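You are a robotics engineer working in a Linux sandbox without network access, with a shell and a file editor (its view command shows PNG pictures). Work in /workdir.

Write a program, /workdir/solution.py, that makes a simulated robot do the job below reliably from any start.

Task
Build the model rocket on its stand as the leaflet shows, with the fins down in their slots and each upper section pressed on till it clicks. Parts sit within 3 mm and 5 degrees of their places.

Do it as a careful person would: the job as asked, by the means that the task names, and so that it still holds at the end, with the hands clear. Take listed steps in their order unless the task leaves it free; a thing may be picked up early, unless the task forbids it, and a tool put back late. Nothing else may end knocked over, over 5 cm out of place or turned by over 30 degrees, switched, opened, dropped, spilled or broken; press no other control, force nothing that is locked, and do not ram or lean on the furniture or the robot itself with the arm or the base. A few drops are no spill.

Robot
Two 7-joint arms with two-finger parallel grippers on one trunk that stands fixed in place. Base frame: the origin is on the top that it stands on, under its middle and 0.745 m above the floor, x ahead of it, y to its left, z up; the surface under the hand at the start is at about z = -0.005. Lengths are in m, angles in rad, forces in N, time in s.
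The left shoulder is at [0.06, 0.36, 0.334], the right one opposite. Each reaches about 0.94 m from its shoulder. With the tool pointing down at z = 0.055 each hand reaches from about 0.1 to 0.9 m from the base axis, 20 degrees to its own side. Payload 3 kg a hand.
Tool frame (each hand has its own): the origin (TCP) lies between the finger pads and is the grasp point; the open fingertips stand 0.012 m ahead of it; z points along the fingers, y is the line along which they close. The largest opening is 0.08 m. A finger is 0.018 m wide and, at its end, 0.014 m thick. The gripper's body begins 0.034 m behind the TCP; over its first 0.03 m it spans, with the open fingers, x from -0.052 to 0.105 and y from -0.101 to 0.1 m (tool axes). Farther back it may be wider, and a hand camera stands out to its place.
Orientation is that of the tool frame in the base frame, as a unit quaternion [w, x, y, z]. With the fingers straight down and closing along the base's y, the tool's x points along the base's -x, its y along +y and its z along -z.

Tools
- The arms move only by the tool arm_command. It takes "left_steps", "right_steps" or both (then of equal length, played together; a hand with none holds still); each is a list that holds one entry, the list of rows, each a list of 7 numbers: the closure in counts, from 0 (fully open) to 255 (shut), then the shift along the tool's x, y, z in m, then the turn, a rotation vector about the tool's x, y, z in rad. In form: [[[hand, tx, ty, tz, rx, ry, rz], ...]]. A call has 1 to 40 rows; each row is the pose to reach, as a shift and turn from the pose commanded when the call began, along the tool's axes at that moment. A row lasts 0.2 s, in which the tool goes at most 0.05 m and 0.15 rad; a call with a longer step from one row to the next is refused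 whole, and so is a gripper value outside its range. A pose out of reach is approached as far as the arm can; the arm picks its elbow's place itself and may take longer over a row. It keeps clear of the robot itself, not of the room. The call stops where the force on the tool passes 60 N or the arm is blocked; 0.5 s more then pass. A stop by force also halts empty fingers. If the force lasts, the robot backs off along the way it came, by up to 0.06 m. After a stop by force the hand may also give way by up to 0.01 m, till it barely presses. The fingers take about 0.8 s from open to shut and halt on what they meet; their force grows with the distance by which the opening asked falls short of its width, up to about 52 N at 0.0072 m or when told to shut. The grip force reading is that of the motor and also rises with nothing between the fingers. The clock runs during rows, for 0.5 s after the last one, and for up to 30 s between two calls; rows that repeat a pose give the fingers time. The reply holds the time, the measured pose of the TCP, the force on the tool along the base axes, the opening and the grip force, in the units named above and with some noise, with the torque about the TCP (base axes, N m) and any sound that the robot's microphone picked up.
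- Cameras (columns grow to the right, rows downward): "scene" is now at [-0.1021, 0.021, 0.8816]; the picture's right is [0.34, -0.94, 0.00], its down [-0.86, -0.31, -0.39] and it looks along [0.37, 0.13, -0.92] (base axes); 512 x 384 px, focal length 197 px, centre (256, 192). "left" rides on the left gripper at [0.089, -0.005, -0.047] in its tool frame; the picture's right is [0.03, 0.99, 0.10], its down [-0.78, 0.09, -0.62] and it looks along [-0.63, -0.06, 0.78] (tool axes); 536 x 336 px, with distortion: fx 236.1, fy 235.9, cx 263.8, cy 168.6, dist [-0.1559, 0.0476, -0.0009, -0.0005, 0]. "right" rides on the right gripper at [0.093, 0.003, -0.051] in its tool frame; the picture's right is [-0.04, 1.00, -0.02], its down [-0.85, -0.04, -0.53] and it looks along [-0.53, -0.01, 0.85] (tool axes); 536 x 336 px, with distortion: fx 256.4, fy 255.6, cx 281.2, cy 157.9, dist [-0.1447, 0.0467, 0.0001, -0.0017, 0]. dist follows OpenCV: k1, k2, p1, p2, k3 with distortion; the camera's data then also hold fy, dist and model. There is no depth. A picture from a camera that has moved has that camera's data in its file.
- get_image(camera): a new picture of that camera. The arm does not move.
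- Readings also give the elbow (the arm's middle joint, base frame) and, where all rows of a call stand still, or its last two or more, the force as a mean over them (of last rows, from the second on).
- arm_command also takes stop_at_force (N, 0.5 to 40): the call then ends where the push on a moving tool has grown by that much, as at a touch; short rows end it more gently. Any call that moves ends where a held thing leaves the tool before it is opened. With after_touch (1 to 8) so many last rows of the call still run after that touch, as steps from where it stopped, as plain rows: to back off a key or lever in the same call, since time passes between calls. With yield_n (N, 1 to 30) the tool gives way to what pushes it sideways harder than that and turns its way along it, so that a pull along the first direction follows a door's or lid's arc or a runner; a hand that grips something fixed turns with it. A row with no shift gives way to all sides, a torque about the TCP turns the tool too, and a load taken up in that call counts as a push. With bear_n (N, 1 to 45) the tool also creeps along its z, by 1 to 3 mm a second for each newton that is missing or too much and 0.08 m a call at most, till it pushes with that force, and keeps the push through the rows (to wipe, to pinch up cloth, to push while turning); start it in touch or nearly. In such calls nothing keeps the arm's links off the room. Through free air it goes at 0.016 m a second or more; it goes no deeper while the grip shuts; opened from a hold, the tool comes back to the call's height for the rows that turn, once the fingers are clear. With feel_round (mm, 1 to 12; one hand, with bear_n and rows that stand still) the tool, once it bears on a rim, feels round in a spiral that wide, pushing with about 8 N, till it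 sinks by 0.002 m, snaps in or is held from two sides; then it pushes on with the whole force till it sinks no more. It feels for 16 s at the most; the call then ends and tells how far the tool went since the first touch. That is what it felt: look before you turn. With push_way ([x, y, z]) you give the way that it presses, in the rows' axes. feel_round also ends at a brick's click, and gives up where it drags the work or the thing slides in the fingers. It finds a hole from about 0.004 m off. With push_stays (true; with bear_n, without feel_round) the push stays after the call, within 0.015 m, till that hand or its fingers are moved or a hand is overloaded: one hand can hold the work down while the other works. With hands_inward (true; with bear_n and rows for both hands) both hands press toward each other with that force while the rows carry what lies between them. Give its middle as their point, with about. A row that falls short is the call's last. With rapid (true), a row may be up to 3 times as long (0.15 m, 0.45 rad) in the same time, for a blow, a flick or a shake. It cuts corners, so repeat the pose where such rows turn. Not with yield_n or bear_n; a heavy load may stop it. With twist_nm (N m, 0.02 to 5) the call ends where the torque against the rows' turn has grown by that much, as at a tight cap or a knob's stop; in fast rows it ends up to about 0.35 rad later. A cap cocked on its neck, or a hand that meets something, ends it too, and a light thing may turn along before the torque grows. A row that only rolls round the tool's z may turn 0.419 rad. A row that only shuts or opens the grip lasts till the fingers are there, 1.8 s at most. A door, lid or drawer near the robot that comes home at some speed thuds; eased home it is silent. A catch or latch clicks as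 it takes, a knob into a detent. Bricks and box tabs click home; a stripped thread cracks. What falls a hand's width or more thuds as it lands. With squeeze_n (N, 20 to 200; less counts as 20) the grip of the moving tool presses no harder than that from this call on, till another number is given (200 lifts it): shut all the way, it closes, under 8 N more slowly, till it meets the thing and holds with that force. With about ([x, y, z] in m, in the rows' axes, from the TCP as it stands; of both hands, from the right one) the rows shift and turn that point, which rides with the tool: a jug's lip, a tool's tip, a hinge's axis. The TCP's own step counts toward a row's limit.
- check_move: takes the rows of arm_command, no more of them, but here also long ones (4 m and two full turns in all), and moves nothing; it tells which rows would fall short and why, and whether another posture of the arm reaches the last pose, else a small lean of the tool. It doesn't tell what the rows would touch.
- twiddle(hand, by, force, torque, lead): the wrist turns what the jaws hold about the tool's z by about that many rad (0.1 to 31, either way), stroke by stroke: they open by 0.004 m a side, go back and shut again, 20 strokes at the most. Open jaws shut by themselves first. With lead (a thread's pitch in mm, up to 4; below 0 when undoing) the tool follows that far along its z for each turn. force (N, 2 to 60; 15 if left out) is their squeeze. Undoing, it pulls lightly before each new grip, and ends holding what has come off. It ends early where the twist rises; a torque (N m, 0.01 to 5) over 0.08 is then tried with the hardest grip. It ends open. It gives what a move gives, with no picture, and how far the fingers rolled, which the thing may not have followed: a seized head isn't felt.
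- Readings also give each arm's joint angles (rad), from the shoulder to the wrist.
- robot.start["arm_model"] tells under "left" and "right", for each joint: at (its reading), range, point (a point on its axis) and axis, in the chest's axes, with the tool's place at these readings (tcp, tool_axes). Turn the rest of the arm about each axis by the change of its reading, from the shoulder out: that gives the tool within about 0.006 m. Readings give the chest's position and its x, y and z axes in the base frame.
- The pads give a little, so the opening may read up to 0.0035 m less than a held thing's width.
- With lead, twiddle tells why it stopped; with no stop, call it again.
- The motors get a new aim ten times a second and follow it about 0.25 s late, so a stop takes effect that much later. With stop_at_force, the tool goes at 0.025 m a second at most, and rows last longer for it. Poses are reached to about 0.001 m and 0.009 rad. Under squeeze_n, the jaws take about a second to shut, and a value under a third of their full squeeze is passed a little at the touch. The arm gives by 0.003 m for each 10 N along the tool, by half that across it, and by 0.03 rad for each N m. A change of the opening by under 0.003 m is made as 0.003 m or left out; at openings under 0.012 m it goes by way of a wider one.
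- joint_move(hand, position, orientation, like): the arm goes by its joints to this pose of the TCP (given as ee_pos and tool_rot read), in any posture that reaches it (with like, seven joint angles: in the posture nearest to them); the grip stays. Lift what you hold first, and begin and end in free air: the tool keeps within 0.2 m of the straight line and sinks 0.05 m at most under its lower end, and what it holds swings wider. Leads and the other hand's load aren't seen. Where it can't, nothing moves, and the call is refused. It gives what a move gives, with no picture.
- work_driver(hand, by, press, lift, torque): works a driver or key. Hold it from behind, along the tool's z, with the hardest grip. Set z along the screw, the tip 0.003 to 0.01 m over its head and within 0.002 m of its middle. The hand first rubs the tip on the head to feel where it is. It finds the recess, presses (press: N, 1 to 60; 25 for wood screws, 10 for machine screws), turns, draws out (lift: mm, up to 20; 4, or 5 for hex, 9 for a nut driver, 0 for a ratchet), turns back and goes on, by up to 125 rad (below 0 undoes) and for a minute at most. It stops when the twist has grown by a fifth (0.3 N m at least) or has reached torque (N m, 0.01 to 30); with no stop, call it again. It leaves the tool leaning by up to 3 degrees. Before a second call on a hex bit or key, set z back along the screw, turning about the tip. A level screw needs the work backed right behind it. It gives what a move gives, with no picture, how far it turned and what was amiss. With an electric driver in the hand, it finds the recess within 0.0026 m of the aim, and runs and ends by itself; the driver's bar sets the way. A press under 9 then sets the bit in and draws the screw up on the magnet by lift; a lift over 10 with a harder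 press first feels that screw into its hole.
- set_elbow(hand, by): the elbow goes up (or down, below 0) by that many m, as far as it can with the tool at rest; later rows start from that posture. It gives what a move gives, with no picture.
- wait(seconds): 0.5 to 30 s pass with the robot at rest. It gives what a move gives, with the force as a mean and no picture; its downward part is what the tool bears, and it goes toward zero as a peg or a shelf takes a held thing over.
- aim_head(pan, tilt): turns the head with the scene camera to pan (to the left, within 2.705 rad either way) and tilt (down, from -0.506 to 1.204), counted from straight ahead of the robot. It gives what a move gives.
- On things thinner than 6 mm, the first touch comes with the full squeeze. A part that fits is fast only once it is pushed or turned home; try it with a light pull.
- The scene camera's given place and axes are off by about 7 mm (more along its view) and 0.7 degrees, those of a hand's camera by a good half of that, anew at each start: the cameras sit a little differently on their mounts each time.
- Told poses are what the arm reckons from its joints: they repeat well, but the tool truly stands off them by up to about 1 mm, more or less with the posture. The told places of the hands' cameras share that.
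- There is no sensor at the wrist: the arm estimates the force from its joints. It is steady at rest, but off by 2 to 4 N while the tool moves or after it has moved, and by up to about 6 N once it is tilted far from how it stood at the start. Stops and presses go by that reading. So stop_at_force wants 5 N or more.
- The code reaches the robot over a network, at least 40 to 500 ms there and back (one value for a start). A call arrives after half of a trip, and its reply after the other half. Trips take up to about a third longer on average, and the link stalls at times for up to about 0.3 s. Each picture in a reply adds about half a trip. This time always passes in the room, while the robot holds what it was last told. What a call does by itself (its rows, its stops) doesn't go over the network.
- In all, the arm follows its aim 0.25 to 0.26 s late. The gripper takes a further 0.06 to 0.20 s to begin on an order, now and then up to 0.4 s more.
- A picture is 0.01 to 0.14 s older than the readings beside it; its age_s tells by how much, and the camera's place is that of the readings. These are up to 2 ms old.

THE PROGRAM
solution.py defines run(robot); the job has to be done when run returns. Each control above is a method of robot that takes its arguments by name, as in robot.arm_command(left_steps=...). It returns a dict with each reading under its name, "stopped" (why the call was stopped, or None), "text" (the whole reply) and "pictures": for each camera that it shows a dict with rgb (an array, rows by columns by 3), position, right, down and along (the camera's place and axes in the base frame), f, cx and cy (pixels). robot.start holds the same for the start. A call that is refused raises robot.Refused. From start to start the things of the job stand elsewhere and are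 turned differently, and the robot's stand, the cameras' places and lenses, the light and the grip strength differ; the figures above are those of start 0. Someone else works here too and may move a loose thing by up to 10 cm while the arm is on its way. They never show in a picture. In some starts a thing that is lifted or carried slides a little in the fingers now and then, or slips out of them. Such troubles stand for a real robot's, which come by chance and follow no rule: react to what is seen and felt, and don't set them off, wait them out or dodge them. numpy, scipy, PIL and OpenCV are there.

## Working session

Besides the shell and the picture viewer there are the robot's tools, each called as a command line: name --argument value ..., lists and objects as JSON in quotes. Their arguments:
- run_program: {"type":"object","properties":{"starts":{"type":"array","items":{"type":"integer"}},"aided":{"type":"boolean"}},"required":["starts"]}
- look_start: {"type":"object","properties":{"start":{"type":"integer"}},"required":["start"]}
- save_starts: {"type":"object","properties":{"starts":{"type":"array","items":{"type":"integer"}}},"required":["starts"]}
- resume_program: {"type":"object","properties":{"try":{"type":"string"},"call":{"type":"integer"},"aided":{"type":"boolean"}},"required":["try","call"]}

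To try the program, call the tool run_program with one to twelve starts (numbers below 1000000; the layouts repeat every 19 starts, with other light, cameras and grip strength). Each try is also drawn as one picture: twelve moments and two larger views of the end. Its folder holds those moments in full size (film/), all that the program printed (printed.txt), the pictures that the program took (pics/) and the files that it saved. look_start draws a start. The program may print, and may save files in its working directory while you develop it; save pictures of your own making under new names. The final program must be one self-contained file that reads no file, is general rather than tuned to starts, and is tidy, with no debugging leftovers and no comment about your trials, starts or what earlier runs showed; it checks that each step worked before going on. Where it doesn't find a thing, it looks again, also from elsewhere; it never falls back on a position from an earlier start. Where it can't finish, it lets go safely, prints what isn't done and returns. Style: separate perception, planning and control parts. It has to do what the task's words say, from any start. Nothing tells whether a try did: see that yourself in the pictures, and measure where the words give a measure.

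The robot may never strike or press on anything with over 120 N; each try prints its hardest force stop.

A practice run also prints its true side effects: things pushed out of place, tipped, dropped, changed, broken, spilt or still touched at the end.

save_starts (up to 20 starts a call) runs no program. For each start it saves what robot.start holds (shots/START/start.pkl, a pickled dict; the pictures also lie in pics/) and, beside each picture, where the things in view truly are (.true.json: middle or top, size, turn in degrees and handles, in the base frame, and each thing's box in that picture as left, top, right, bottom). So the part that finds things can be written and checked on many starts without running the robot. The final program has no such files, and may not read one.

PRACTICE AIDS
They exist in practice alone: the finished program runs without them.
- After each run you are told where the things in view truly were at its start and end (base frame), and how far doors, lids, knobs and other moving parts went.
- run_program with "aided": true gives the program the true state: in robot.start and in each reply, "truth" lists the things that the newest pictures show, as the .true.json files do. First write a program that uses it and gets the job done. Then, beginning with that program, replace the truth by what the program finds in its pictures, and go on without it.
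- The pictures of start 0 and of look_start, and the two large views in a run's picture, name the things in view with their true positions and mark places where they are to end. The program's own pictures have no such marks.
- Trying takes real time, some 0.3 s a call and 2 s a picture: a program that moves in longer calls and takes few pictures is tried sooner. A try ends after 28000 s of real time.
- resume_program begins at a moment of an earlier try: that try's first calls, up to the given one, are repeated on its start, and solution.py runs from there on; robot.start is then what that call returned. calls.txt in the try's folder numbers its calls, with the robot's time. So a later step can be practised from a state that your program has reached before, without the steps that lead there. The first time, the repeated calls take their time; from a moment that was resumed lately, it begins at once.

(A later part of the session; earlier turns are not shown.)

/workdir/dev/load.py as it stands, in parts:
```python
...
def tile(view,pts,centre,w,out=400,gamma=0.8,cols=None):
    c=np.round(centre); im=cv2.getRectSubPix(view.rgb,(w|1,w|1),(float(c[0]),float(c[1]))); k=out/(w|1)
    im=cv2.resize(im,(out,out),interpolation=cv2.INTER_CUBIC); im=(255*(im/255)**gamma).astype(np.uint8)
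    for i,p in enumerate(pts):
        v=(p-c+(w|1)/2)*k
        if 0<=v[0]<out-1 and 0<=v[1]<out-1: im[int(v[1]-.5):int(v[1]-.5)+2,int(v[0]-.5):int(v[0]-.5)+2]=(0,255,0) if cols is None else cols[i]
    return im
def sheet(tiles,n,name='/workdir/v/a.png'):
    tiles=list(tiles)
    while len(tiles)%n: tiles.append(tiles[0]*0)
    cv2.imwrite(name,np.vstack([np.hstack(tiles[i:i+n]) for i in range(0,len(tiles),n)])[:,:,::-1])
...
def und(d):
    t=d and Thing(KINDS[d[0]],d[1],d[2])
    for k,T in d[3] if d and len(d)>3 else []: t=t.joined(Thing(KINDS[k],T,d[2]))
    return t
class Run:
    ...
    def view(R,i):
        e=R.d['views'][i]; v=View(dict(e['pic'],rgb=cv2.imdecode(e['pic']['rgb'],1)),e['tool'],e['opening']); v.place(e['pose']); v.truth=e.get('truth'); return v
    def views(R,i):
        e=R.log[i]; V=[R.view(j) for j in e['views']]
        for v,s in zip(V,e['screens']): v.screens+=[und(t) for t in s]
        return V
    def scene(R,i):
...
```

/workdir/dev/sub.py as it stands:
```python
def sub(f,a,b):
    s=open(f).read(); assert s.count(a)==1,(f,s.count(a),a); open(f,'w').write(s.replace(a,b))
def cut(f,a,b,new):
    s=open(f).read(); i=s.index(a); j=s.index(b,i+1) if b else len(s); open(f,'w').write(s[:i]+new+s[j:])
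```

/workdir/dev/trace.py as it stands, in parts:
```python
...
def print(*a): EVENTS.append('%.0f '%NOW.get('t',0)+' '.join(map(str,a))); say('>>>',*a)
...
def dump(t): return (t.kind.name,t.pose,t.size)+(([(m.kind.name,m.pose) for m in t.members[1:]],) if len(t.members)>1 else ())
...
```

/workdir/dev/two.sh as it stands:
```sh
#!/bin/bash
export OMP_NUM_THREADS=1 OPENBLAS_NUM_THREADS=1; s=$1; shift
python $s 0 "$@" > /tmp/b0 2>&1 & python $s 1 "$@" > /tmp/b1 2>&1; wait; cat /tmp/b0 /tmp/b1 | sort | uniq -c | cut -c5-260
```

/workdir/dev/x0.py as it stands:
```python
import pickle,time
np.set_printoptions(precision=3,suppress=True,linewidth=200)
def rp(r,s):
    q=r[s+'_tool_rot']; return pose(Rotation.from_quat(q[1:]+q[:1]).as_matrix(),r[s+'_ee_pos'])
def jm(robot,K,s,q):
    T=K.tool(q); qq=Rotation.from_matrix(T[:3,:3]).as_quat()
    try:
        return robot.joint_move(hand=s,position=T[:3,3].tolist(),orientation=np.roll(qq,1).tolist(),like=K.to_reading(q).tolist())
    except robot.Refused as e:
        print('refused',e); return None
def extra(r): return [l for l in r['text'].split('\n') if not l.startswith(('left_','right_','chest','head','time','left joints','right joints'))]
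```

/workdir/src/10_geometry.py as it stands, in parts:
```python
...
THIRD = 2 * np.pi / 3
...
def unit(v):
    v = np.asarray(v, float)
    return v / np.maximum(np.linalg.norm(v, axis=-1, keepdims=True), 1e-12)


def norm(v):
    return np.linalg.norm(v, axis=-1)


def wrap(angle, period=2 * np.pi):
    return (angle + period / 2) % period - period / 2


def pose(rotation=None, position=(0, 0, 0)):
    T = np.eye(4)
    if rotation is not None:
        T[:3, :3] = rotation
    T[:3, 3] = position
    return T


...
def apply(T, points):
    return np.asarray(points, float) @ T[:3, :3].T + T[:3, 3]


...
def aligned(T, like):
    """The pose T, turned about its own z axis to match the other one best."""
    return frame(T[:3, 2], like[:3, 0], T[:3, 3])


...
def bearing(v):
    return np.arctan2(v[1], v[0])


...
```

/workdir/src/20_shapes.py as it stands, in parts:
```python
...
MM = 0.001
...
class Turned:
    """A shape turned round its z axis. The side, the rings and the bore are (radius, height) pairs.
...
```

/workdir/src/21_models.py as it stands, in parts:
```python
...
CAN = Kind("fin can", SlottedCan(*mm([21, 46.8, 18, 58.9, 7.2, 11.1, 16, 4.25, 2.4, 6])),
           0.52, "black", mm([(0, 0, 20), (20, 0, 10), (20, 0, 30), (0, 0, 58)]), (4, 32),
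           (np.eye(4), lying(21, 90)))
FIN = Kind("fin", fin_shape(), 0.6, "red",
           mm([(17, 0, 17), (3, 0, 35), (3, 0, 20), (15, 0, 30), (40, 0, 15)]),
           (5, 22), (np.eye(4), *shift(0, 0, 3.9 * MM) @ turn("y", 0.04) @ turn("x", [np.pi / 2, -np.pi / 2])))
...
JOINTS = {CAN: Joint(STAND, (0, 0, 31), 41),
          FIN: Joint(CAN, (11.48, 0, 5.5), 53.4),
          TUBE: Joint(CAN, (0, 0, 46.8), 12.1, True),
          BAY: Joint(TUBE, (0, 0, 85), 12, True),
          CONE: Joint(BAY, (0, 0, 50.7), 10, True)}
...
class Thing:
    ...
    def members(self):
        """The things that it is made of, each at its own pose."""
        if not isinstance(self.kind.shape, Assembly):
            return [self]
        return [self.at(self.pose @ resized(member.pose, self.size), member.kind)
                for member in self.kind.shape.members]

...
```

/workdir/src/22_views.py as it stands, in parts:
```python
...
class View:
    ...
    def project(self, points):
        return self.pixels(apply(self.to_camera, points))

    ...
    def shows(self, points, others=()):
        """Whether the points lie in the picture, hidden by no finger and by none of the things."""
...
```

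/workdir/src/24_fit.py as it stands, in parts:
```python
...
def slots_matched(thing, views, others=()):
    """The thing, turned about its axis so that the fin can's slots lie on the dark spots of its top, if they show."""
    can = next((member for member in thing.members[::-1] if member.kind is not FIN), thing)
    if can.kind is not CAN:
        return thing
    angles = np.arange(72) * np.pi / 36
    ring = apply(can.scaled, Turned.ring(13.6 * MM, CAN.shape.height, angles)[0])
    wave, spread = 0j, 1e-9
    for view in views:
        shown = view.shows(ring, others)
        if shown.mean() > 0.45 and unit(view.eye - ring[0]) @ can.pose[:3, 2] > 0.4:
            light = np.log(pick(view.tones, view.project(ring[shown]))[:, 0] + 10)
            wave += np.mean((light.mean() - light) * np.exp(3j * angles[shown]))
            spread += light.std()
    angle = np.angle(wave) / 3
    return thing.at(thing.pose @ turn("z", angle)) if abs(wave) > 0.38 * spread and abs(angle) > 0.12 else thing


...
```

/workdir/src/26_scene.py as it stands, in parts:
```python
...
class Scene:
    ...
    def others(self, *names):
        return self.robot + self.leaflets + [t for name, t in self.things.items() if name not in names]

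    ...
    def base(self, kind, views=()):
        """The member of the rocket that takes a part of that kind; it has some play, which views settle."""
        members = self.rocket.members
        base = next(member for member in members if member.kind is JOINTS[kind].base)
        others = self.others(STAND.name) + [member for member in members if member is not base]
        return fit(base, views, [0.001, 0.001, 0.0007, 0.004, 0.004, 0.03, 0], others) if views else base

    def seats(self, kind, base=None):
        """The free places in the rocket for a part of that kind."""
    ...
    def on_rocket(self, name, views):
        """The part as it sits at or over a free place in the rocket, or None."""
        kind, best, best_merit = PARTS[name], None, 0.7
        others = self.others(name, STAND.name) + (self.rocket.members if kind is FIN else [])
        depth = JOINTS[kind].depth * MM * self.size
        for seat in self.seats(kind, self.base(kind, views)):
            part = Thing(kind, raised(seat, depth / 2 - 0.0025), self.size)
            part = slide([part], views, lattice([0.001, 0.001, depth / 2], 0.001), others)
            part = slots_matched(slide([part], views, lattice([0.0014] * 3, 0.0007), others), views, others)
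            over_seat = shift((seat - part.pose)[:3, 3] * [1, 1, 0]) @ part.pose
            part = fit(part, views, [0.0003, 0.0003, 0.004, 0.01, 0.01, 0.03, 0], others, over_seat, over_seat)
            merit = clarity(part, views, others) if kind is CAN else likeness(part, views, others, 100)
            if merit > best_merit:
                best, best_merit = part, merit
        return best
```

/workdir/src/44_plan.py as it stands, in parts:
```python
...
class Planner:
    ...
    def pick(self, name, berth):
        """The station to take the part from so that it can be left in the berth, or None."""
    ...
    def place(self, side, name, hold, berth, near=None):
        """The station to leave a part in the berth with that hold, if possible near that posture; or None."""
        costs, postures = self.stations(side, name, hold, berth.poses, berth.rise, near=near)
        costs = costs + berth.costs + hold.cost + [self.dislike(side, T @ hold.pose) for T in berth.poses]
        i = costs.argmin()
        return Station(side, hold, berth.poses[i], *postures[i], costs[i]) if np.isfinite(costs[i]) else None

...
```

```bash
cd /workdir && cat src/20_shapes.py src/21_models.py; cat dev/load.py
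```

```text
# ======================================================================================
# PERCEPTION: shapes. A shape gives points on its edges and tells what it hides.
# ======================================================================================

MM = 0.001


def along_lines(lines, spacing):
    """Points and directions along straight lines, keeping off their ends."""
    points, ways = [np.zeros((0, 3))], [np.zeros((0, 3))]
    for a, b in np.asarray(lines, float):
        count = max(1, int(norm(b - a) / spacing + 0.37))
        points.append(a + (b - a) * ((np.arange(count) + 1) / (count + 1))[:, None])
        ways.append(np.tile(unit(b - a), (count, 1)))
    return np.vstack(points), np.vstack(ways)


def loop_lines(corners):
    return list(zip(corners, np.roll(corners, -1, 0)))


def prism(outline, axis, low, high):
    """The two end faces of a convex outline drawn out along an axis."""
    return [np.insert(np.array(outline, float), axis, level, 1) for level in (low, high)]


def box(xs, ys, zs):
    return prism([(xs[0], ys[0]), (xs[1], ys[0]), (xs[1], ys[1]), (xs[0], ys[1])], 2, *zs)


class Blocks:
    """A shape made of convex prisms."""

    def __init__(self, prisms, spacing, lines=None):
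        self.prisms = prisms
        self.corners = np.array([corner for faces in prisms for corner in np.vstack(faces)])
        self.planes = [np.unique(ConvexHull(np.vstack(faces)).equations.round(9), axis=0)
                       for faces in prisms]
        if lines is None:
            lines = [line for a, b in prisms for line in loop_lines(a) + loop_lines(b) + list(zip(a, b))]
        self.points, self.ways = along_lines(lines, spacing)

    def edges(self, eye):
        return self.points, self.ways, np.ones(len(self.points), bool)

    def hides(self, points, eye, grown):
        """Whether the shape, grown by that much, lies between each point and the eye."""
        hidden = np.zeros(len(points), bool)
        for planes in self.planes:
            start = points @ planes[:, :3].T + planes[:, 3] - grown
            rate = (eye - points) @ planes[:, :3].T + 1e-12
            cross = -start / rate
            hidden |= np.where(rate < 0, cross, 0).max(1) < np.where(rate > 0, cross, 1).min(1)
        return hidden


class Turned:
    """A shape turned round its z axis. The side, the rings and the bore are (radius, height) pairs.

    A ring as high as the bore is deep is a fine seam, which shows only from close by."""

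    def __init__(self, side, rings, bore=(0.0, -1.0), spacing=1.5 * MM):
        self.side, self.bore = np.array(side, float), bore
        self.radius, self.height = self.side.max(0)
        round_about = np.arange(24) * np.pi / 12
        hoops = [self.ring(r, z, round_about)[0] for r, z in side]
        self.corners, self.prisms = np.vstack(hoops), list(zip(hoops, hoops[1:]))
        parts = [self.ring(r, z, np.linspace(0, 2 * np.pi, min(120, int(2 * np.pi * r / spacing)), False))
                 for r, z in rings]
        self.points, self.ways = (np.vstack(column) for column in zip(*parts))
        flank = [((r, 0, z), (r2, 0, z2)) for (r, z), (r2, z2) in zip(side, side[1:]) if z2 - z > 0.5 * MM]
        self.flank = along_lines(flank, spacing)

    @staticmethod
    def ring(radius, height, angles):
        c, s = np.cos(angles), np.sin(angles)
        return np.c_[radius * c, radius * s, np.full(len(c), height)], np.c_[-s, c, 0 * c]

    def edges(self, eye):
        (r, _, z), (dr, _, dz) = self.flank[0].T, self.flank[1].T
        cosine = (r + dr / dz * (eye[2] - z)) / max(norm(eye[:2]), 1e-9)
        points, ways, valid = [self.points], [self.ways], [(self.points[:, 2] != self.bore[1]) | (norm(eye) < 0.15)]
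        for sign in (1, -1):
            angle = bearing(eye) + sign * np.arccos(np.clip(cosine, -1, 1))
            points.append(np.c_[r * np.cos(angle), r * np.sin(angle), z])
            ways.append(np.c_[dr * np.cos(angle), dr * np.sin(angle), dz])
            valid.append(abs(cosine) < 0.95)
        return np.vstack(points), np.vstack(ways), np.concatenate(valid)

    def radius_at(self, z):
        return np.interp(z, self.side[:, 1], self.side[:, 0])

    def contains(self, points, grown):
        r, z = norm(points[..., :2]), points[..., 2]
        inside = (z > -grown) & (z < self.height + grown) & (r < self.radius_at(z - grown) + grown)
        return inside & ((r > self.bore[0] - grown) | (z > self.bore[1] - grown))

    def hides(self, points, eye, grown):
        rays = unit(eye - points)
        offset = points - UP * self.height / 2
        nearest = -np.sum(offset * rays, 1)
        size = np.hypot(self.radius, self.height / 2) + abs(grown)
        half = np.sqrt(np.maximum(size ** 2 - norm(offset) ** 2 + nearest ** 2, 0))
        first, last = np.maximum(nearest - half, 0), np.minimum(nearest + half, norm(eye - points))
        near = last > first
        steps = first[near, None] + (last - first)[near, None] * np.linspace(0.02, 1, 50) ** 1.4
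        hidden = np.zeros(len(points), bool)
        hidden[near] = self.contains(points[near, None] + rays[near, None] * steps[..., None], grown).any(1)
        return hidden


class SlottedCan(Turned):
    """The fin can: three T-slots run down from its top, the first along its x axis."""

    def __init__(self, radius, shoulder, spigot, height, bore, back, lip, pocket, neck, floor):
        side = [(radius, 0), (radius, shoulder), (spigot, shoulder + 1e-6), (spigot, height)]
        super().__init__(side, side + [(bore, height)], (bore, 1.0), 1.2 * MM)
        self.back, self.lip, self.pocket, self.neck, self.floor = back, lip, pocket, neck, floor
        whole = ~self.in_slot(self.points, -0.7 * MM)
        mouth, rim = np.sqrt(spigot ** 2 - neck ** 2), np.sqrt(radius ** 2 - neck ** 2)
        top = [(mouth, neck), (lip, neck), (lip, pocket), (back, pocket)]
        top = [(x, y, height) for x, y in top + [(x, -y) for x, y in top[::-1]]]
        down = [line for y in (neck, -neck) for line in (
            ((mouth, y, height), (mouth, y, shoulder)), ((mouth, y, shoulder), (rim, y, shoulder)),
            ((rim, y, shoulder), (rim, y, floor)))]
        points, ways = (np.vstack(column) for column in zip(
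            along_lines(list(zip(top, top[1:])), 0.9 * MM), along_lines(down, 2 * MM)))
        thirds = turn("z", np.arange(3) * THIRD)
        self.points = np.vstack([self.points[whole]] + [apply(T, points) for T in thirds])
        self.ways = np.vstack([self.ways[whole]] + [apply(T, ways) for T in thirds])

    def in_slot(self, points, grown):
        angle = wrap(np.arctan2(points[..., 1], points[..., 0]), THIRD)
        r = norm(points[..., :2])
        x, y = r * np.cos(angle), abs(r * np.sin(angle))
        width = np.where(x < self.lip - grown, self.pocket, self.neck) - grown
        return (x > self.back + grown) & (y < width) & (points[..., 2] > self.floor)

    def contains(self, points, grown):
        inside = super().contains(points, grown)
        inside[inside] = ~self.in_slot(points[inside], grown)
        return inside


class Assembly:
    """A shape made of several things."""

    def __init__(self, members):
        self.members = members
        self.corners = np.vstack([member.corners for member in members])

    def edges(self, eye):
        found = []
        for member in self.members:
            points, ways, valid = member.kind.shape.edges(member.local(eye))
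            found.append((apply(member.pose, points), ways @ member.pose[:3, :3].T, valid))
        return [np.concatenate(column) for column in zip(*found)]

    def hides(self, points, eye, grown):
        return np.any([m.kind.shape.hides(m.local(points), m.local(eye), grown) for m in self.members], 0)


# ======================================================================================
# PERCEPTION: the things of the job, in mm at their nominal size
# ======================================================================================

def mm(values):
    return np.array(values, float) * MM


def finger_shape(opening):
    outlines = ([(0, 12), (14, 12), (15, -6), (0, -6)],
                [(8, -6), (17, -6), (27, -24), (27, -36), (17, -36), (15, -20)])
    return Blocks([prism((mm(outline) + [opening / 2, 0]) * [sign, 1], 0, -9.5 * MM, 9.5 * MM)
                   for outline in outlines for sign in (1, -1)], 1.0, [])


def pad_lines(opening):
    """The sharp borders of the finger pads that the hand's own camera sees."""
    lines = mm([((9, 9.3, -5.5), (9, 9.27, 7)), ((8, 7.8, -6), (-8, 7.8, -6)),
                ((7, 1, 11.15), (7, 7, 11.15)), ((-9, 1, -5.25), (-9, 7, -5.25))]) + [0, opening / 2, 0]
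    return Blocks([], 0.6 * MM, np.vstack([lines, lines * [1, -1, 1]]))


def fin_shape():
    """A fin: the back of its bead lies along z, its lower edge along x. The bead's foot tapers."""
    plate = [(4.2, 0), (50.7, 0), (50.7, 15.8), (12.6, 40), (4.2, 40)]
    lines = [((x, -y, z), (x, y, z)) for x, y, z in (
        (1.2, 2.7, 0), (0, 3.9, 40), (50.7, 2, 0), (50.7, 2, 15.8))]
    for t, b, tip in ((2.07, 3.9, 2.7), (-2.07, -3.9, -2.7)):
        chain = [(x, t, z) for x, z in plate] + [(4.2, b, 40), (0, b, 40), (0, b, 3), (1.2, tip, 0)]
        lines += list(zip(chain, chain[1:])) + [((4.2, b, 3), (4.2, b, 40)), ((4.2, b, 3), (4.2, t, 1))]
    bead = box(*mm([(0, 4.2), (-3.9, 3.9), (3, 40)]))
    blade = prism(mm(plate + [(1.2, 40), (1.2, 0)]), 1, *mm([-2.07, 2.07]))
    return Blocks([bead, blade], 1.2 * MM, mm(lines))


def turned(side, rings, bore=(0, -1)):
    return Turned(mm(side), mm(rings), mm(bore))


def lying(height, tilt):
    return shift(0, 0, height * MM) @ turn("y", np.radians(tilt))


def holder_shape():
    """The fin holder: a bar along x, cut by three slots."""
    blocks = [box(*mm([ends, (-17, 17), (0, 17.4)]))
              for ends in ((-70, -52.4), (-47.6, -2.4), (2.4, 47.6), (52.4, 70))]
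    return Blocks([box(*mm([(-70, 70), (-17, 17), (0, 17.4)]))], 3 * MM,
                  [line for _, top in blocks for line in loop_lines(top)])


def easel_shape():
    """A leaflet: a board that leans back over its base plate, the front edge on -y."""
    board = [(-210, -96, 2), (210, -96, 2), (210, 57, 265), (-210, 57, 265)]
    plate = [(210, -96, 2), (210, 96, 2), (-210, 96, 2), (-210, -96, 2)]
    prisms = [prism(mm([(-96, 2), (-92, 0), (60, 263), (57, 265)]), 0, -0.21, 0.21),
              prism(mm([(-92, 0), (94, 0), (22, 195)]), 0, -0.15, 0.15),
              box((-0.21, 0.21), (-0.096, 0.096), (0, 0.002))]
    return Blocks(prisms, 12 * MM, mm(loop_lines(board) + loop_lines(plate)[:3]))


@dataclasses.dataclass(eq=False)
class Kind:
    """A kind of thing.

    clarity is the share of its edges that show from afar. It has its colour at the spots; those
    of a turned shape turn to face the camera. girth bounds the radius of the coloured patch round
    the first spot. rests are the poses in which it can lie on a table, the usual one first."""

    name: str
    shape: object
    clarity: float = 1.0
    colour: str = None
    spots: np.ndarray = None
    girth: tuple = None
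    rests: tuple = (np.eye(4),)


def on_axis(*heights):
    return mm([(0, 0, z) for z in heights])


STAND = Kind("stand", turned(
    [(60.2, 0), (60.2, 14.9), (12.8, 14.91), (12.8, 30.9), (6.9, 30.91), (6.9, 70.1), (5.6, 71.9)],
    [(60.2, 2.2), (60.2, 14.9), (12.8, 15.8), (13, 30.9), (6.9, 30.9), (6.9, 70.1), (5.6, 71.9)]), 0.6)
CAN = Kind("fin can", SlottedCan(*mm([21, 46.8, 18, 58.9, 7.2, 11.1, 16, 4.25, 2.4, 6])),
           0.52, "black", mm([(0, 0, 20), (20, 0, 10), (20, 0, 30), (0, 0, 58)]), (4, 32),
           (np.eye(4), lying(21, 90)))
FIN = Kind("fin", fin_shape(), 0.6, "red",
           mm([(17, 0, 17), (3, 0, 35), (3, 0, 20), (15, 0, 30), (40, 0, 15)]),
           (5, 22), (np.eye(4), *shift(0, 0, 3.9 * MM) @ turn("y", 0.04) @ turn("x", [np.pi / 2, -np.pi / 2])))
TUBE = Kind("body tube", turned(
    [(21.15, 0), (21.15, 85), (16.4, 85.01), (16.4, 96.8)],
    [(21.15, z) for z in (0, 58.2, 67.9, 71.2, 74, 85)] + [(18.5, 0), (16.4, 85), (16.4, 96.8)], (18.4, 14)),
    0.58, "red", mm([(21, 0, 63), (18, 10, 63), (18, -10, 63)]), (1.5, 11), (lying(21, 90), np.eye(4)))
BAY = Kind("payload bay", turned(
    [(20.8, 0), (21, 0.4), (21, 22.8), (16, 42.9), (16, 50.6), (13, 50.61), (13, 60.4)],
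    [(20.8, 0), (21, 14), (17, 0), (16, 50.6), (13, 50.6), (13, 60.4)], (17, 14)),
    0.55, "blue", on_axis(22, 5, 35, 45, 55), (10, 30), (lying(24, 100), lying(21, 90), np.eye(4)))
CONE = Kind("nose cone", turned(
    [(15.95, 0), (15.95, 19), (15.4, 27), (13.7, 38), (11.5, 48), (8.5, 57), (5.3, 62.5), (2, 65.5)],
    [(15.9, 0), (15.95, 12.2), (13.3, 0)], (13.3, 12.2)),
    0.75, "red", on_axis(20, 4, 32, 45, 57), (9, 24), (lying(16.3, 94), np.eye(4)))
HOLDER = Kind("fin holder", holder_shape(), 0.6, "wood",
              mm([(25, 0, 16)] + [(x, y, 16) for x in (-63, -25, 25, 63) for y in (-9, 9)]), (7, 28))
LEAFLET = Kind("leaflet", easel_shape(), 0.6)


@dataclasses.dataclass
class Joint:
    """A part slides down onto its base by depth, till its origin is at seat; both are in mm."""

    base: Kind
    seat: tuple
    depth: float
    clicks: bool = False


JOINTS = {CAN: Joint(STAND, (0, 0, 31), 41),
          FIN: Joint(CAN, (11.48, 0, 5.5), 53.4),
          TUBE: Joint(CAN, (0, 0, 46.8), 12.1, True),
          BAY: Joint(TUBE, (0, 0, 85), 12, True),
          CONE: Joint(BAY, (0, 0, 50.7), 10, True)}


@dataclasses.dataclass(eq=False)
class Thing:
    """A thing of some kind at a pose; size is its ratio to the nominal size."""

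    kind: Kind
    pose: np.ndarray
    size: float = 1.0

    def scaled(self):
        return self.pose @ np.diag([self.size] * 3 + [1])

    @property
    def corners(self):
        return apply(self.scaled, self.kind.shape.corners)

    def middle(self):
        corners = self.kind.shape.corners
        return apply(self.scaled, (corners.min(0) + corners.max(0)) / 2)

    def reach(self):
        """The radius of a ball round the middle that holds the thing."""
        return norm(np.ptp(self.kind.shape.corners, axis=0)) * self.size / 2

    @property
    def stands_round(self):
        return isinstance(self.kind.shape, Turned) and abs(self.pose[2, 2]) > 0.7

    def members(self):
        """The things that it is made of, each at its own pose."""
        if not isinstance(self.kind.shape, Assembly):
            return [self]
        return [self.at(self.pose @ resized(member.pose, self.size), member.kind)
                for member in self.kind.shape.members]

    def local(self, points):
        """The points in the frame of the thing's nominal shape."""
        return apply(inv(self.pose), points) / self.size

    def at(self, T, kind=None):
        return Thing(kind or self.kind, T, self.size)

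    def joined(self, part):
        """The thing with the part fixed to it."""
        members = [Thing(t.kind, resized(inv(self.pose) @ t.pose, 1 / self.size)) for t in self.members + [part]]
        return self.at(self.pose, dataclasses.replace(self.kind, shape=Assembly(members), clarity=0.55))

    def place(self, *nominal_mm):
        """The pose of a point of the thing, given in mm at the nominal size."""
        return self.pose @ shift(mm(nominal_mm) * self.size)


@functools.lru_cache(maxsize=None)
def fingers(opening_mm):
    return Kind("fingers", finger_shape(opening_mm * MM))


def trunk(shoulders):
    """The robot's mast and the feet of its arms, as things that hide the table."""
    foot = Kind("robot", Blocks([box((-.16, .1), (-.097, .097), (-.01, 0)),
                                 box((-.13, .06), (-.06, .06), (0, .14)),
                                 box((-.05, .05), (-.05, .05), (0, .39))], 1.0, []))
    mast = Kind("robot", Blocks([prism([0.05 * heading(i * np.pi / 4)[:2] for i in range(8)], 2, -.01, .05),
                                 box((-.145, .065), (-.027, .027), (.05, .1)),
                                 prism([(-.03, .1), (.02, .1), (-.14, .85), (-.19, .85)], 1, -.02, .02)], 1.0, []))
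    return [Thing(mast, np.eye(4))] + [Thing(foot, shift(x, y, 0)) for x, y, _ in shoulders]


import sys,glob,pickle,time,os
for f in sorted(glob.glob('/workdir/src/*.py')): exec(compile(open(f).read(),f,'exec'))
exec(open('/workdir/dev/x0.py').read())
SETS=sorted(glob.glob('/workdir/runs/00[79]_*/data.pkl'))
def tile(view,pts,centre,w,out=400,gamma=0.8,cols=None):
    c=np.round(centre); im=cv2.getRectSubPix(view.rgb,(w|1,w|1),(float(c[0]),float(c[1]))); k=out/(w|1)
    im=cv2.resize(im,(out,out),interpolation=cv2.INTER_CUBIC); im=(255*(im/255)**gamma).astype(np.uint8)
    for i,p in enumerate(pts):
        v=(p-c+(w|1)/2)*k
        if 0<=v[0]<out-1 and 0<=v[1]<out-1: im[int(v[1]-.5):int(v[1]-.5)+2,int(v[0]-.5):int(v[0]-.5)+2]=(0,255,0) if cols is None else cols[i]
    return im
def sheet(tiles,n,name='/workdir/v/a.png'):
    tiles=list(tiles)
    while len(tiles)%n: tiles.append(tiles[0]*0)
    cv2.imwrite(name,np.vstack([np.hstack(tiles[i:i+n]) for i in range(0,len(tiles),n)])[:,:,::-1])
def dataset(f,tags=None,own=False):
    st=int(f.split('start')[1].split('/')[0]); d=pickle.load(open(f,'rb')); cal=pickle.load(open('/workdir/dev/cal.pkl','rb'))[st]; V=[]
    for e in d:
        if e['side']=='scene': v=View(e['pic'])
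        else: v=View(e['pic'],rp(e['read'],e['side']),0.08); v.place(v.told@from_step(cal['cam'][e['side']]))
        v.tag=e['tag']; v.truth=e['truth']
        if tags is None or e['tag'] in tags: V.append(v)
    K=dict(stand=STAND,can=CAN,fin=FIN,tube=TUBE,bay=BAY,cone=CONE,holder=HOLDER)
    return st,V,[Thing(K[k],T@np.diag([1/norm(T[:3,0])]*3+[1]),norm(T[:3,0])) for k,T in cal['objs']],cal
KINDS={k.name:k for k in (STAND,CAN,FIN,TUBE,BAY,CONE,HOLDER,LEAFLET)}
def und(d):
    t=d and Thing(KINDS[d[0]],d[1],d[2])
    for k,T in d[3] if d and len(d)>3 else []: t=t.joined(Thing(KINDS[k],T,d[2]))
    return t
class Run:
    def __init__(R,name):
        R.name=name; f=open(f'/workdir/runs/{name}/log.pkl','rb'); R.d=pickle.load(f); R.old=isinstance(R.d,dict)
        if not R.old:
            f.seek(0); R.d=collections.defaultdict(list)
            try:
                while True: k,e=pickle.load(f); R.d[k].append(e)
            except EOFError: pass
            for e in R.d['log']:
                for j,T in zip(e['views'],e.get('poses',[])): R.d['views'][j]['pose']=T
        R.log=R.d['log']
    def view(R,i):
        e=R.d['views'][i]; v=View(dict(e['pic'],rgb=cv2.imdecode(e['pic']['rgb'],1)),e['tool'],e['opening']); v.place(e['pose']); v.truth=e.get('truth'); return v
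    def views(R,i):
        e=R.log[i]; V=[R.view(j) for j in e['views']]
        for v,s in zip(V,e['screens']): v.screens+=[und(t) for t in s]
        return V
    def scene(R,i):
        e=R.log[i]; S=Scene([(.06,.36,.334),(.06,-.36,.334)]); S.floor,S.size,S.built=e['floor'],e['size'],list(e['built'])
        S.things={n:und(t) for n,t in e['things'].items()}; S.leaflets=[und(t) for t in e['leaflets']]; S.lost={n:und(t) for n,t in e.get('lost',{}).items()}
        S.clutter=[Thing(Kind('clutter',Blocks([box(*zip(c.min(0),c.max(0)))],1.0,[])),T) for c,T in e.get('clutter',[])]
        if e['what'] in('track','gauge'): S.things[e['name']]=und(e['before'])
        if R.old and 'stand' in S.things:
            B,S.built=[n for n in S.built if n!='stand'],[]
            for n in B:
                if n in S.things: S.build_in(n)
        return S
```

```bash
cd /workdir && export OMP_NUM_THREADS=1 OPENBLAS_NUM_THREADS=1 && cat > /tmp/a.py <<'E'
exec(open('/workdir/dev/load.py').read())
R=Run('028_start38'); T=[]
def stats(can,view,others):
    angles = np.arange(72) * np.pi / 36
    ring = apply(can.scaled, Turned.ring(13.6 * MM, CAN.shape.height, angles)[0])
    shown = view.shows(ring, others)
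    light = np.log(pick(view.tones, view.project(ring[shown]))[:, 0] + 10) if shown.any() else np.zeros(1)
    w=np.mean((light.mean() - light) * np.exp(3j * angles[shown])) if shown.any() else 0
    return shown.mean(), unit(view.eye - ring[0]) @ can.pose[:3, 2], abs(w)/(light.std()+1e-9), np.degrees(np.angle(w)/3), light.std(), ring[shown]
for i in (3,4,12,18,20,22,26,33):
    e=R.log[i]; a=und(e['after']); can=[m for m in a.members if m.kind is CAN][0]; v=R.views(i)[-1]; S=R.scene(i)
    s=stats(can,v,S.others(e['name'],'stand')); print(i,np.round(s[:5],2))
    p=v.project(s[5]); c=v.project(can.place(0,0,55)[:3,3])
    T.append(tile(v,p[::3],c,130,400,.5))
sheet(T,4)
E
python3 /tmp/a.py
```

```text
3 [1.   0.74 0.49 0.36 0.69]
4 [ 1.    0.57  0.43 -0.14  0.66]
12 [  1.     0.78   0.34 -31.31   0.65]
18 [  1.     0.88   0.28 -24.43   0.56]
20 [  0.89   0.86   0.24 -22.32   0.54]
22 [  0.85   0.84   0.3  -20.16   0.55]
26 [0.86 0.84 0.53 1.58 0.48]
33 [ 1.    0.93  0.27 -2.77  0.58]
```

View /workdir/v/a.png

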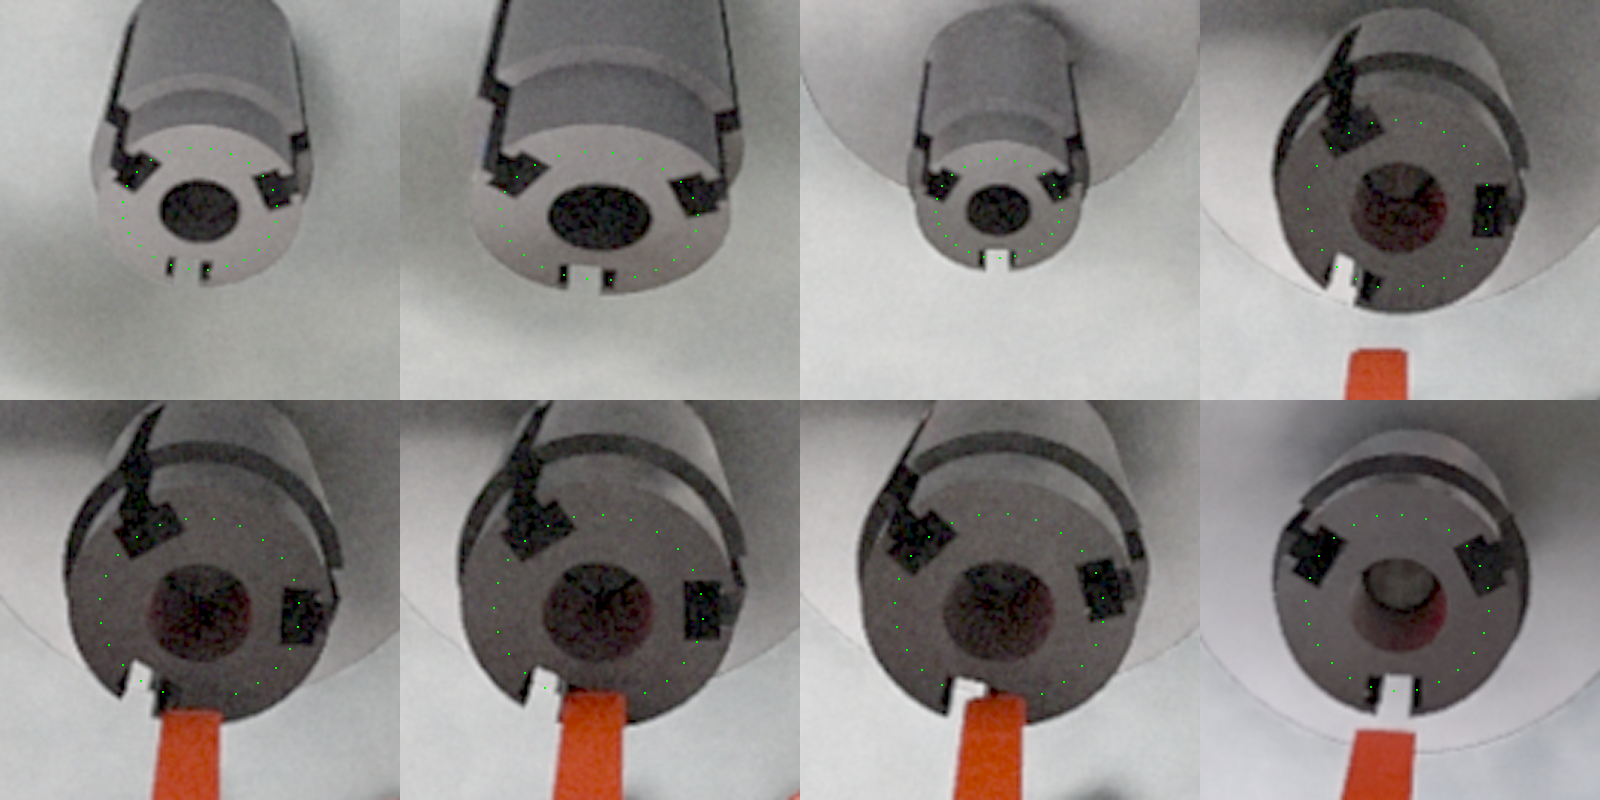

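```bash
cd /workdir && export OMP_NUM_THREADS=1 OPENBLAS_NUM_THREADS=1 && cat > dev/ty.py <<'E'
# slot direction statistic against the truth
exec(open('/workdir/dev/load.py').read())
half=int(sys.argv[1]); out=[]
angles = np.arange(72) * np.pi / 36
for f in sorted(glob.glob('runs/02*/log.pkl'))[half::2]:
    R=Run(f.split('/')[1]); yaw=None
    TR=[(v['t'],t) for v in R.d['views'] for t in v.get('truth') or [] if t['name']=='fin can']
    for i,e in enumerate(R.log):
        if e['what'] not in('track','on_rocket') or not e['after']: continue
        a=und(e['after']); can=next((m for m in a.members[::-1] if m.kind is not FIN),a)
        if can.kind is not CAN or can.pose[2,2]<.9: continue
        v=R.views(i)[-1]; tr=[t for t in v.truth or [] if t['name']=='fin can']
        if not tr: continue
        S=R.scene(i); o=S.others(e['name'],'stand')
        ring = apply(can.scaled, Turned.ring(13.6 * MM, CAN.shape.height, angles)[0]); shown=v.shows(ring,o)
        el=unit(v.eye - ring[0]) @ can.pose[:3, 2]
        key=[k for k in tr[0] if 'turn' in k or 'yaw' in k][0]
        true=wrap(np.radians(tr[0][key])-bearing(can.pose[:3,0]),THIRD)
        out.append(dict(run=R.name,i=i,shown=shown,el=el,light=pick(v.tones,v.project(ring)),true=true,d=norm(v.eye-ring[0]),n=len(a.members)))
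pickle.dump(out,open('/tmp/ty%d.pkl'%half,'wb'))
E
dev/two.sh dev/ty.py; cat > /tmp/a.py <<'E'
import pickle,numpy as np
D=sum((pickle.load(open('/tmp/ty%d.pkl'%i,'rb')) for i in (0,1)),[])
print(len(D), np.histogram([np.degrees(d['true']) for d in D],np.arange(-60,61,5)))
E
python3 /tmp/a.py
```

```text
545 (array([  1,   0,   0,   0,   0,   0,   0,   0,   0,   0,   0,   2,   1,
         1,   1,   0,   0, 320, 211,   4,   4,   0,   0,   0]), array([-60, -55, -50, -45, -40, -35, -30, -25, -20, -15, -10,  -5,   0,
         5,  10,  15,  20,  25,  30,  35,  40,  45,  50,  55,  60]))
```

```bash
cd /workdir && cat > /tmp/a.py <<'E'
import pickle,numpy as np
D=sum((pickle.load(open('/tmp/ty%d.pkl'%i,'rb')) for i in (0,1)),[])
A=np.arange(72)*np.pi/36
def wr(a): return (a+60)%120-60
print('off:',[(d['run'],d['i'],round(wr(np.degrees(d['true'])-30))) for d in D if abs(wr(np.degrees(d['true'])-30))>4])
def old(l): return l.mean()-l
def new(l): x=abs(l-np.median(l)); return x-x.mean()
def new2(l): x=np.minimum(abs(l-np.median(l)),0.8); return x-x.mean()
def new3(l): x=np.median(l)-l; x=np.maximum(x,-0.5*x); return x-x.mean()
def new4(l): x=np.median(l)-l; x=np.maximum(x,0); return x-x.mean()
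for f in (old,new,new2,new3,new4):
    r=[]
    for d in D:
        s=d['shown']
        if s.mean()>.45 and d['el']>.4:
            x=f(np.log(d['light'][s,0]+10)); w=np.mean(x*np.exp(3j*A[s])); r.append((abs(w)/x.std(),abs(wr(np.degrees(np.angle(w)/3-d['true'])+30))))
    r=np.array(r); print(f.__name__,len(r),'strength pct',np.percentile(r[:,0],[1,5,25,50]).round(2),'err pct',np.percentile(r[:,1],[50,90,99,100]).round(1), [(t,(r[:,0]>t).mean().round(2),(r[r[:,0]>t,1]>7).sum(),r[r[:,0]>t,1].max().round()) for t in (.3,.38,.45,.5)])
E
python3 /tmp/a.py
```

```text
off: [('025_start52', 59, 5), ('025_start58', 75, 6), ('025_start58', 83, 6), ('025_start58', 91, 7), ('027_start48', 77, 4), ('027_start58', 59, 9), ('027_start58', 61, 13), ('027_start58', 63, 12), ('027_start58', 65, 12), ('028_start38', 12, -31), ('028_start38', 18, -32), ('028_start38', 20, -28), ('028_start38', 22, -24), ('028_start38', 24, -16), ('025_start75', 12, 13), ('027_start69', 17, 31)]
old 398 strength pct [0.22 0.28 0.38 0.44] err pct [ 1.3  3.2  7.  21.9] [(0.3, np.float64(0.92), np.int64(0), np.float64(7.0)), (0.38, np.float64(0.74), np.int64(0), np.float64(6.0)), (0.45, np.float64(0.45), np.int64(0), np.float64(5.0)), (0.5, np.float64(0.23), np.int64(0), np.float64(5.0))]
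new 398 strength pct [0.16 0.25 0.43 0.48] err pct [ 1.4  5.5 15.2 51. ] [(0.3, np.float64(0.9), np.int64(8), np.float64(12.0)), (0.38, np.float64(0.82), np.int64(5), np.float64(11.0)), (0.45, np.float64(0.69), np.int64(1), np.float64(7.0)), (0.5, np.float64(0.35), np.int64(0), np.float64(4.0))]
new2 398 strength pct [0.13 0.25 0.38 0.47] err pct [ 2.1  9.8 23.3 38.6] [(0.3, np.float64(0.9), np.int64(52), np.float64(22.0)), (0.38, np.float64(0.74), np.int64(21), np.float64(22.0)), (0.45, np.float64(0.56), np.int64(3), np.float64(12.0)), (0.5, np.float64(0.43), np.int64(0), np.float64(7.0))]
new3 398 strength pct [0.22 0.33 0.45 0.49] err pct [ 1.2  3.3  7.1 34.1] [(0.3, np.float64(0.97), np.int64(1), np.float64(8.0)), (0.38, np.float64(0.9), np.int64(1), np.float64(8.0)), (0.45, np.float64(0.76), np.int64(0), np.float64(6.0)), (0.5, np.float64(0.4), np.int64(0), np.float64(6.0))]
new4 398 strength pct [0.26 0.33 0.45 0.47] err pct [ 1.1  2.6  4.8 22.2] [(0.3, np.float64(0.97), np.int64(0), np.float64(6.0)), (0.38, np.float64(0.91), np.int64(0), np.float64(5.0)), (0.45, np.float64(0.73), np.int64(0), np.float64(5.0)), (0.5, np.float64(0.34), np.int64(0), np.float64(4.0))]
```

```bash
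cd /workdir && export OMP_NUM_THREADS=1 OPENBLAS_NUM_THREADS=1 && grep -n "def aligned" -A8 src/10_geometry.py && python3 - <<'E'
import sys; sys.path.insert(0,'dev')
from sub import sub
sub('src/24_fit.py','''            wave += np.mean((light.mean() - light) * np.exp(3j * angles[shown]))
            spread += light.std()
''','''            dark = np.maximum(np.median(light) - light, 0)
            wave += np.mean((dark - dark.mean()) * np.exp(3j * angles[shown]))
            spread += dark.std()
''')
sub('src/24_fit.py','''abs(wave) > 0.38 * spread''','''abs(wave) > 0.3 * spread''')
sub('src/26_scene.py','''        depth = JOINTS[kind].depth * MM * self.size
        for seat in self.seats(kind, self.base(kind, views)):
''','''        depth, former = JOINTS[kind].depth * MM * self.size, {**self.lost, **self.things}[name]
        for seat in self.seats(kind, self.base(kind, views)):
            seat = aligned(seat, former.pose) if former.stands_round else seat
''')
E
cat > /tmp/a.py <<'E'
exec(open('/workdir/dev/load.py').read())
for n,i in (('028_start38',12),('027_start69',17),('025_start75',12),('028_start41',12),('028_start41',16)):
    R=Run(n); e=R.log[i]; S=R.scene(i); V=R.views(i)
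    a=S.on_rocket(e['name'],V); tr=[t for t in V[-1].truth if t['name']=='fin can'][0]
    print(n,e['what'],np.degrees(wrap(bearing(a.pose[:3,0])+np.radians(30-[v for k,v in tr.items() if 'turn' in k][0]),THIRD)).round(1), ((a.pose-und(e['after']).pose)[:3,3]*1000).round(1))
E
python3 /tmp/a.py;  dev/build.sh dev/trace.py
```

```text
95:def aligned(T, like):
96-    """The pose T, turned about its own z axis to match the other one best."""
97-    return frame(T[:3, 2], like[:3, 0], T[:3, 3])
98-
99-
100-def heading(angle):
101-    return np.array([np.cos(angle), np.sin(angle), 0.0])
102-
103-Traceback (most recent call last):
  File "/tmp/a.py", line 5, in <module>
    print(n,e['what'],np.degrees(wrap(bearing(a.pose[:3,0])+np.radians(30-[v for k,v in tr.items() if 'turn' in k][0]),THIRD)).round(1), ((a.pose-und(e['after']).pose)[:3,3]*1000).round(1))
                                                                          ~~~~~~~~~~~~~~~~~~~~~~~~~~~~~~~~~~~~~~~~^^^
IndexError: list index out of range
```

```bash
cd /workdir && export OMP_NUM_THREADS=1 OPENBLAS_NUM_THREADS=1 && sed -i "s/if 'turn' in k/if 'turn' in k or 'yaw' in k/" /tmp/a.py && python3 /tmp/a.py
```

```text
028_start38 on_rocket -0.6 [ 0.  -0.1  0.2]
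027_start69 on_rocket -0.2 [ 0.  -0.1  0.2]
025_start75 on_rocket -0.7 [-0.   0.2  0.1]
028_start41 on_rocket -0.1 [0. 0. 0.]
028_start41 on_rocket -0.2 [-0.  0.  0.]
```

run_program --starts '[45,46,47,54]' --aided true

```text
start 45: the program ran to its end; ended at 620 s after 405 calls; force stops 0; side effects: none; picture: runs/029_start45/film.png
truly, at the start (base frame, m): rocket stand middle [0.165, 0.126, 0.031], turned 64.0 degrees; fin can middle [0.099, -0.032, 0.024], turned 128.0 degrees; rocket fin middle [0.315, -0.167, 0.022], turned -10.0 degrees; body tube middle [0.374, 0.222, 0.015], turned 12.0 degrees; payload bay middle [0.393, 0.041, 0.014], turned 93.0 degrees; nose cone middle [0.249, 0.289, 0.009], turned 25.0 degrees; leaflet middle [0.545, 0.407, 0.122], turned 101.0 degrees; flight camera middle [0.819, 0.335, 0.005], turned 117.0 degrees; leaflet middle [0.603, -0.044, 0.122], turned -96.0 degrees; leaflet middle [0.571, -0.484, 0.122], turned -82.0 degrees; stub antenna middle [0.772, 0.503, 0.011], turned 39.0 degrees; flight board middle [0.892, 0.377, -0.001], turned 92.0 degrees; clear dome middle [0.884, 0.452, 0.011], turned 92.0 degrees; quadcopter frame middle [0.957, 0.233, 0.01], turned 69.0 degrees; planet carrier middle [0.392, -0.372, 0.006], turned -55.0 degrees; deck plate middle [0.83, -0.066, 0.013], turned 139.0 degrees
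truly, at the end (base frame, m): rocket stand middle [0.165, 0.126, 0.031], turned 64.0 degrees; fin can middle [0.165, 0.126, 0.058], turned 160.0 degrees; rocket fin middle [0.203, 0.132, 0.054], turned 10.0 degrees; rocket fin middle [0.141, 0.156, 0.054], turned 130.0 degrees; rocket fin middle [0.152, 0.09, 0.054], turned -110.0 degrees; body tube middle [0.165, 0.126, 0.126], turned -9.0 degrees; payload bay middle [0.165, 0.126, 0.196], turned -10.0 degrees; nose cone middle [0.165, 0.126, 0.251], turned -23.0 degrees
t 620 cpu 69 calls 405 pics 66 pecks [0, 0, 1, 0, 0, 0, 0] grip 37
447 push_home
613 The rocket is built.

start 46: the program ran to its end; ended at 859 s after 574 calls; force stops 0; side effects: none; picture: runs/029_start46/film.png
truly, at the start (base frame, m): rocket stand middle [0.151, -0.052, 0.035], turned 75.0 degrees; fin can middle [0.153, 0.253, 0.029], turned -160.0 degrees; rocket fin middle [0.243, -0.204, 0.027], turned 16.0 degrees; rocket fin middle [0.257, -0.25, 0.027], turned 16.0 degrees; body tube middle [0.33, -0.022, 0.02], turned -145.0 degrees; payload bay middle [0.259, 0.149, 0.018], turned -95.0 degrees; nose cone middle [0.368, 0.072, 0.014], turned 178.0 degrees; leaflet middle [0.6, -0.044, 0.138], turned -80.0 degrees; leaflet middle [0.677, -0.478, 0.138], turned -80.0 degrees; planet carrier middle [0.479, -0.409, 0.012], turned -60.0 degrees; ring gear middle [0.345, -0.437, 0.014], turned -109.0 degrees; gearbox bridge middle [0.494, -0.617, 0.004], turned -83.0 degrees; gearbox base middle [0.348, -0.614, 0.027], turned -60.0 degrees; leaflet middle [0.514, 0.388, 0.138], turned 151.0 degrees
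truly, at the end (base frame, m): rocket stand middle [0.151, -0.052, 0.035], turned 75.0 degrees; fin can middle [0.151, -0.052, 0.061], turned -81.0 degrees; rocket fin middle [0.128, -0.024, 0.057], turned 129.0 degrees; rocket fin middle [0.188, -0.047, 0.057], turned 9.0 degrees; rocket fin middle [0.138, -0.086, 0.057], turned -111.0 degrees; body tube middle [0.151, -0.052, 0.126], turned 7.0 degrees; payload bay middle [0.151, -0.052, 0.193], turned 20.0 degrees; nose cone middle [0.151, -0.052, 0.245], turned -15.0 degrees
t 859 cpu 69 calls 574 pics 81 pecks [0, 2, 5, 4, 0, 0, 0] grip 45
580 push_home
753 Trying again: nose cone has slipped out of the fingers.
754 Trying another viewpoint: the right arm was stopped on its way.
852 The rocket is built.

start 47: the program ran to its end; ended at 459 s after 289 calls; force stops 0; side effects: none; picture: runs/029_start47/film.png
truly, at the start (base frame, m): rocket stand middle [0.197, 0.113, 0.026], turned -106.0 degrees; fin can middle [0.085, -0.081, 0.02], turned -14.0 degrees; rocket fin middle [0.303, -0.129, 0.018], turned 41.0 degrees; rocket fin middle [0.335, -0.166, 0.018], turned 41.0 degrees; rocket fin middle [0.368, -0.2, 0.018], turned 43.0 degrees; body tube middle [0.392, 0.092, 0.012], turned 79.0 degrees; payload bay middle [0.237, 0.252, 0.01], turned 24.0 degrees; nose cone middle [0.283, -0.043, 0.005], turned -131.0 degrees; leaflet middle [0.468, 0.422, 0.117], turned 67.0 degrees; leaflet middle [0.608, 0.018, 0.117], turned -67.0 degrees; fin holder middle [0.336, -0.165, 0.0], turned -49.0 degrees; planet carrier middle [0.461, -0.367, 0.006], turned -70.0 degrees; leaflet middle [0.659, -0.425, 0.117], turned -74.0 degrees; ring gear middle [0.341, -0.413, 0.007],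 turned -77.0 degrees; flight camera middle [0.742, 0.417, 0.003], turned 35.0 degrees
truly, at the end (base frame, m): rocket stand middle [0.197, 0.113, 0.026], turned -106.0 degrees; fin can middle [0.198, 0.113, 0.05], turned -61.0 degrees; rocket fin middle [0.197, 0.078, 0.046], turned -91.0 degrees; rocket fin middle [0.228, 0.129, 0.046], turned 29.0 degrees; body tube middle [0.198, 0.113, 0.113], turned -20.0 degrees; payload bay middle [0.237, 0.252, 0.01], turned 24.0 degrees; nose cone middle [0.283, -0.043, 0.005], turned -131.0 degrees
t 459 cpu 114 calls 289 pics 49 pecks [0, 0, 1, 0, 0] grip 67
421 Trying again: the right arm finds no way.
421 Trying again: the right arm finds no way.
421 Trying again: the right arm finds no way.
421 Trying again: the right arm finds no way.
421 Trying again: the right arm finds no way.
421 Trying again: the right arm finds no way.
421 Trying again: the right arm finds no way.
421 Trying again: the right arm finds no way.
421 Trying again: the right arm finds no way.
421 Trying again: the right arm finds no way.
421 Trying again: the right arm finds no way.
...
421 Trying again: the right arm finds no way.
421 Trying again: the right arm finds no way.
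421 Trying again: the right arm finds no way.
421 Not done: payload bay, nose cone not fitted, as the payload bay could not be fitted.

start 54: the program ran to its end; ended at 695 s after 455 calls; force stops 0; side effects: none; picture: runs/029_start54/film.png
truly, at the start (base frame, m): rocket stand middle [0.223, -0.053, 0.026], turned -119.0 degrees; fin can middle [0.094, -0.205, 0.02], turned -2.0 degrees; rocket fin middle [0.36, -0.158, 0.019], turned 22.0 degrees; rocket fin middle [0.377, -0.207, 0.019], turned 22.0 degrees; rocket fin middle [0.396, -0.254, 0.019], turned 22.0 degrees; body tube middle [0.437, -0.056, 0.011], turned -42.0 degrees; payload bay middle [0.189, 0.129, 0.009], turned -71.0 degrees; nose cone middle [0.112, 0.088, 0.005], turned 46.0 degrees; leaflet middle [0.633, -0.038, 0.113], turned -79.0 degrees; leaflet middle [0.697, -0.506, 0.113], turned -88.0 degrees; planet carrier middle [0.537, -0.493, 0.003], turned -28.0 degrees; ring gear middle [0.356, -0.49, 0.005], turned -42.0 degrees; gearbox bridge middle [0.545, -0.65, -0.006], turned -87.0 degrees; leaflet middle [0.478, 0.362, 0.113], turned 96.0 degrees; fin holder middle [0.378, -0.206, 0.0], turned -68.0 degrees; gearbox base middle [0.433, -0.662, 0.018], turned -85.0 degrees
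truly, at the end (base frame, m): rocket stand middle [0.225, -0.054, 0.026], turned -119.0 degrees; fin can middle [0.226, -0.054, 0.052], turned -76.0 degrees; rocket fin middle [0.261, -0.046, 0.048], turned 14.0 degrees; rocket fin middle [0.215, -0.089, 0.048], turned -106.0 degrees; rocket fin middle [0.2, -0.028, 0.048], turned 134.0 degrees; body tube middle [0.226, -0.054, 0.118], turned 0.0 degrees; payload bay middle [0.226, -0.054, 0.186], turned 12.0 degrees; nose cone middle [0.226, -0.054, 0.238], turned 20.0 degrees
t 695 cpu 79 calls 455 pics 75 pecks [0, 0, 3, 0, 0, 0, 0] grip 45
458 ['heard: thud']
459 Trying again: payload bay has slipped out of the fingers.
525 put_down
688 The rocket is built.
```

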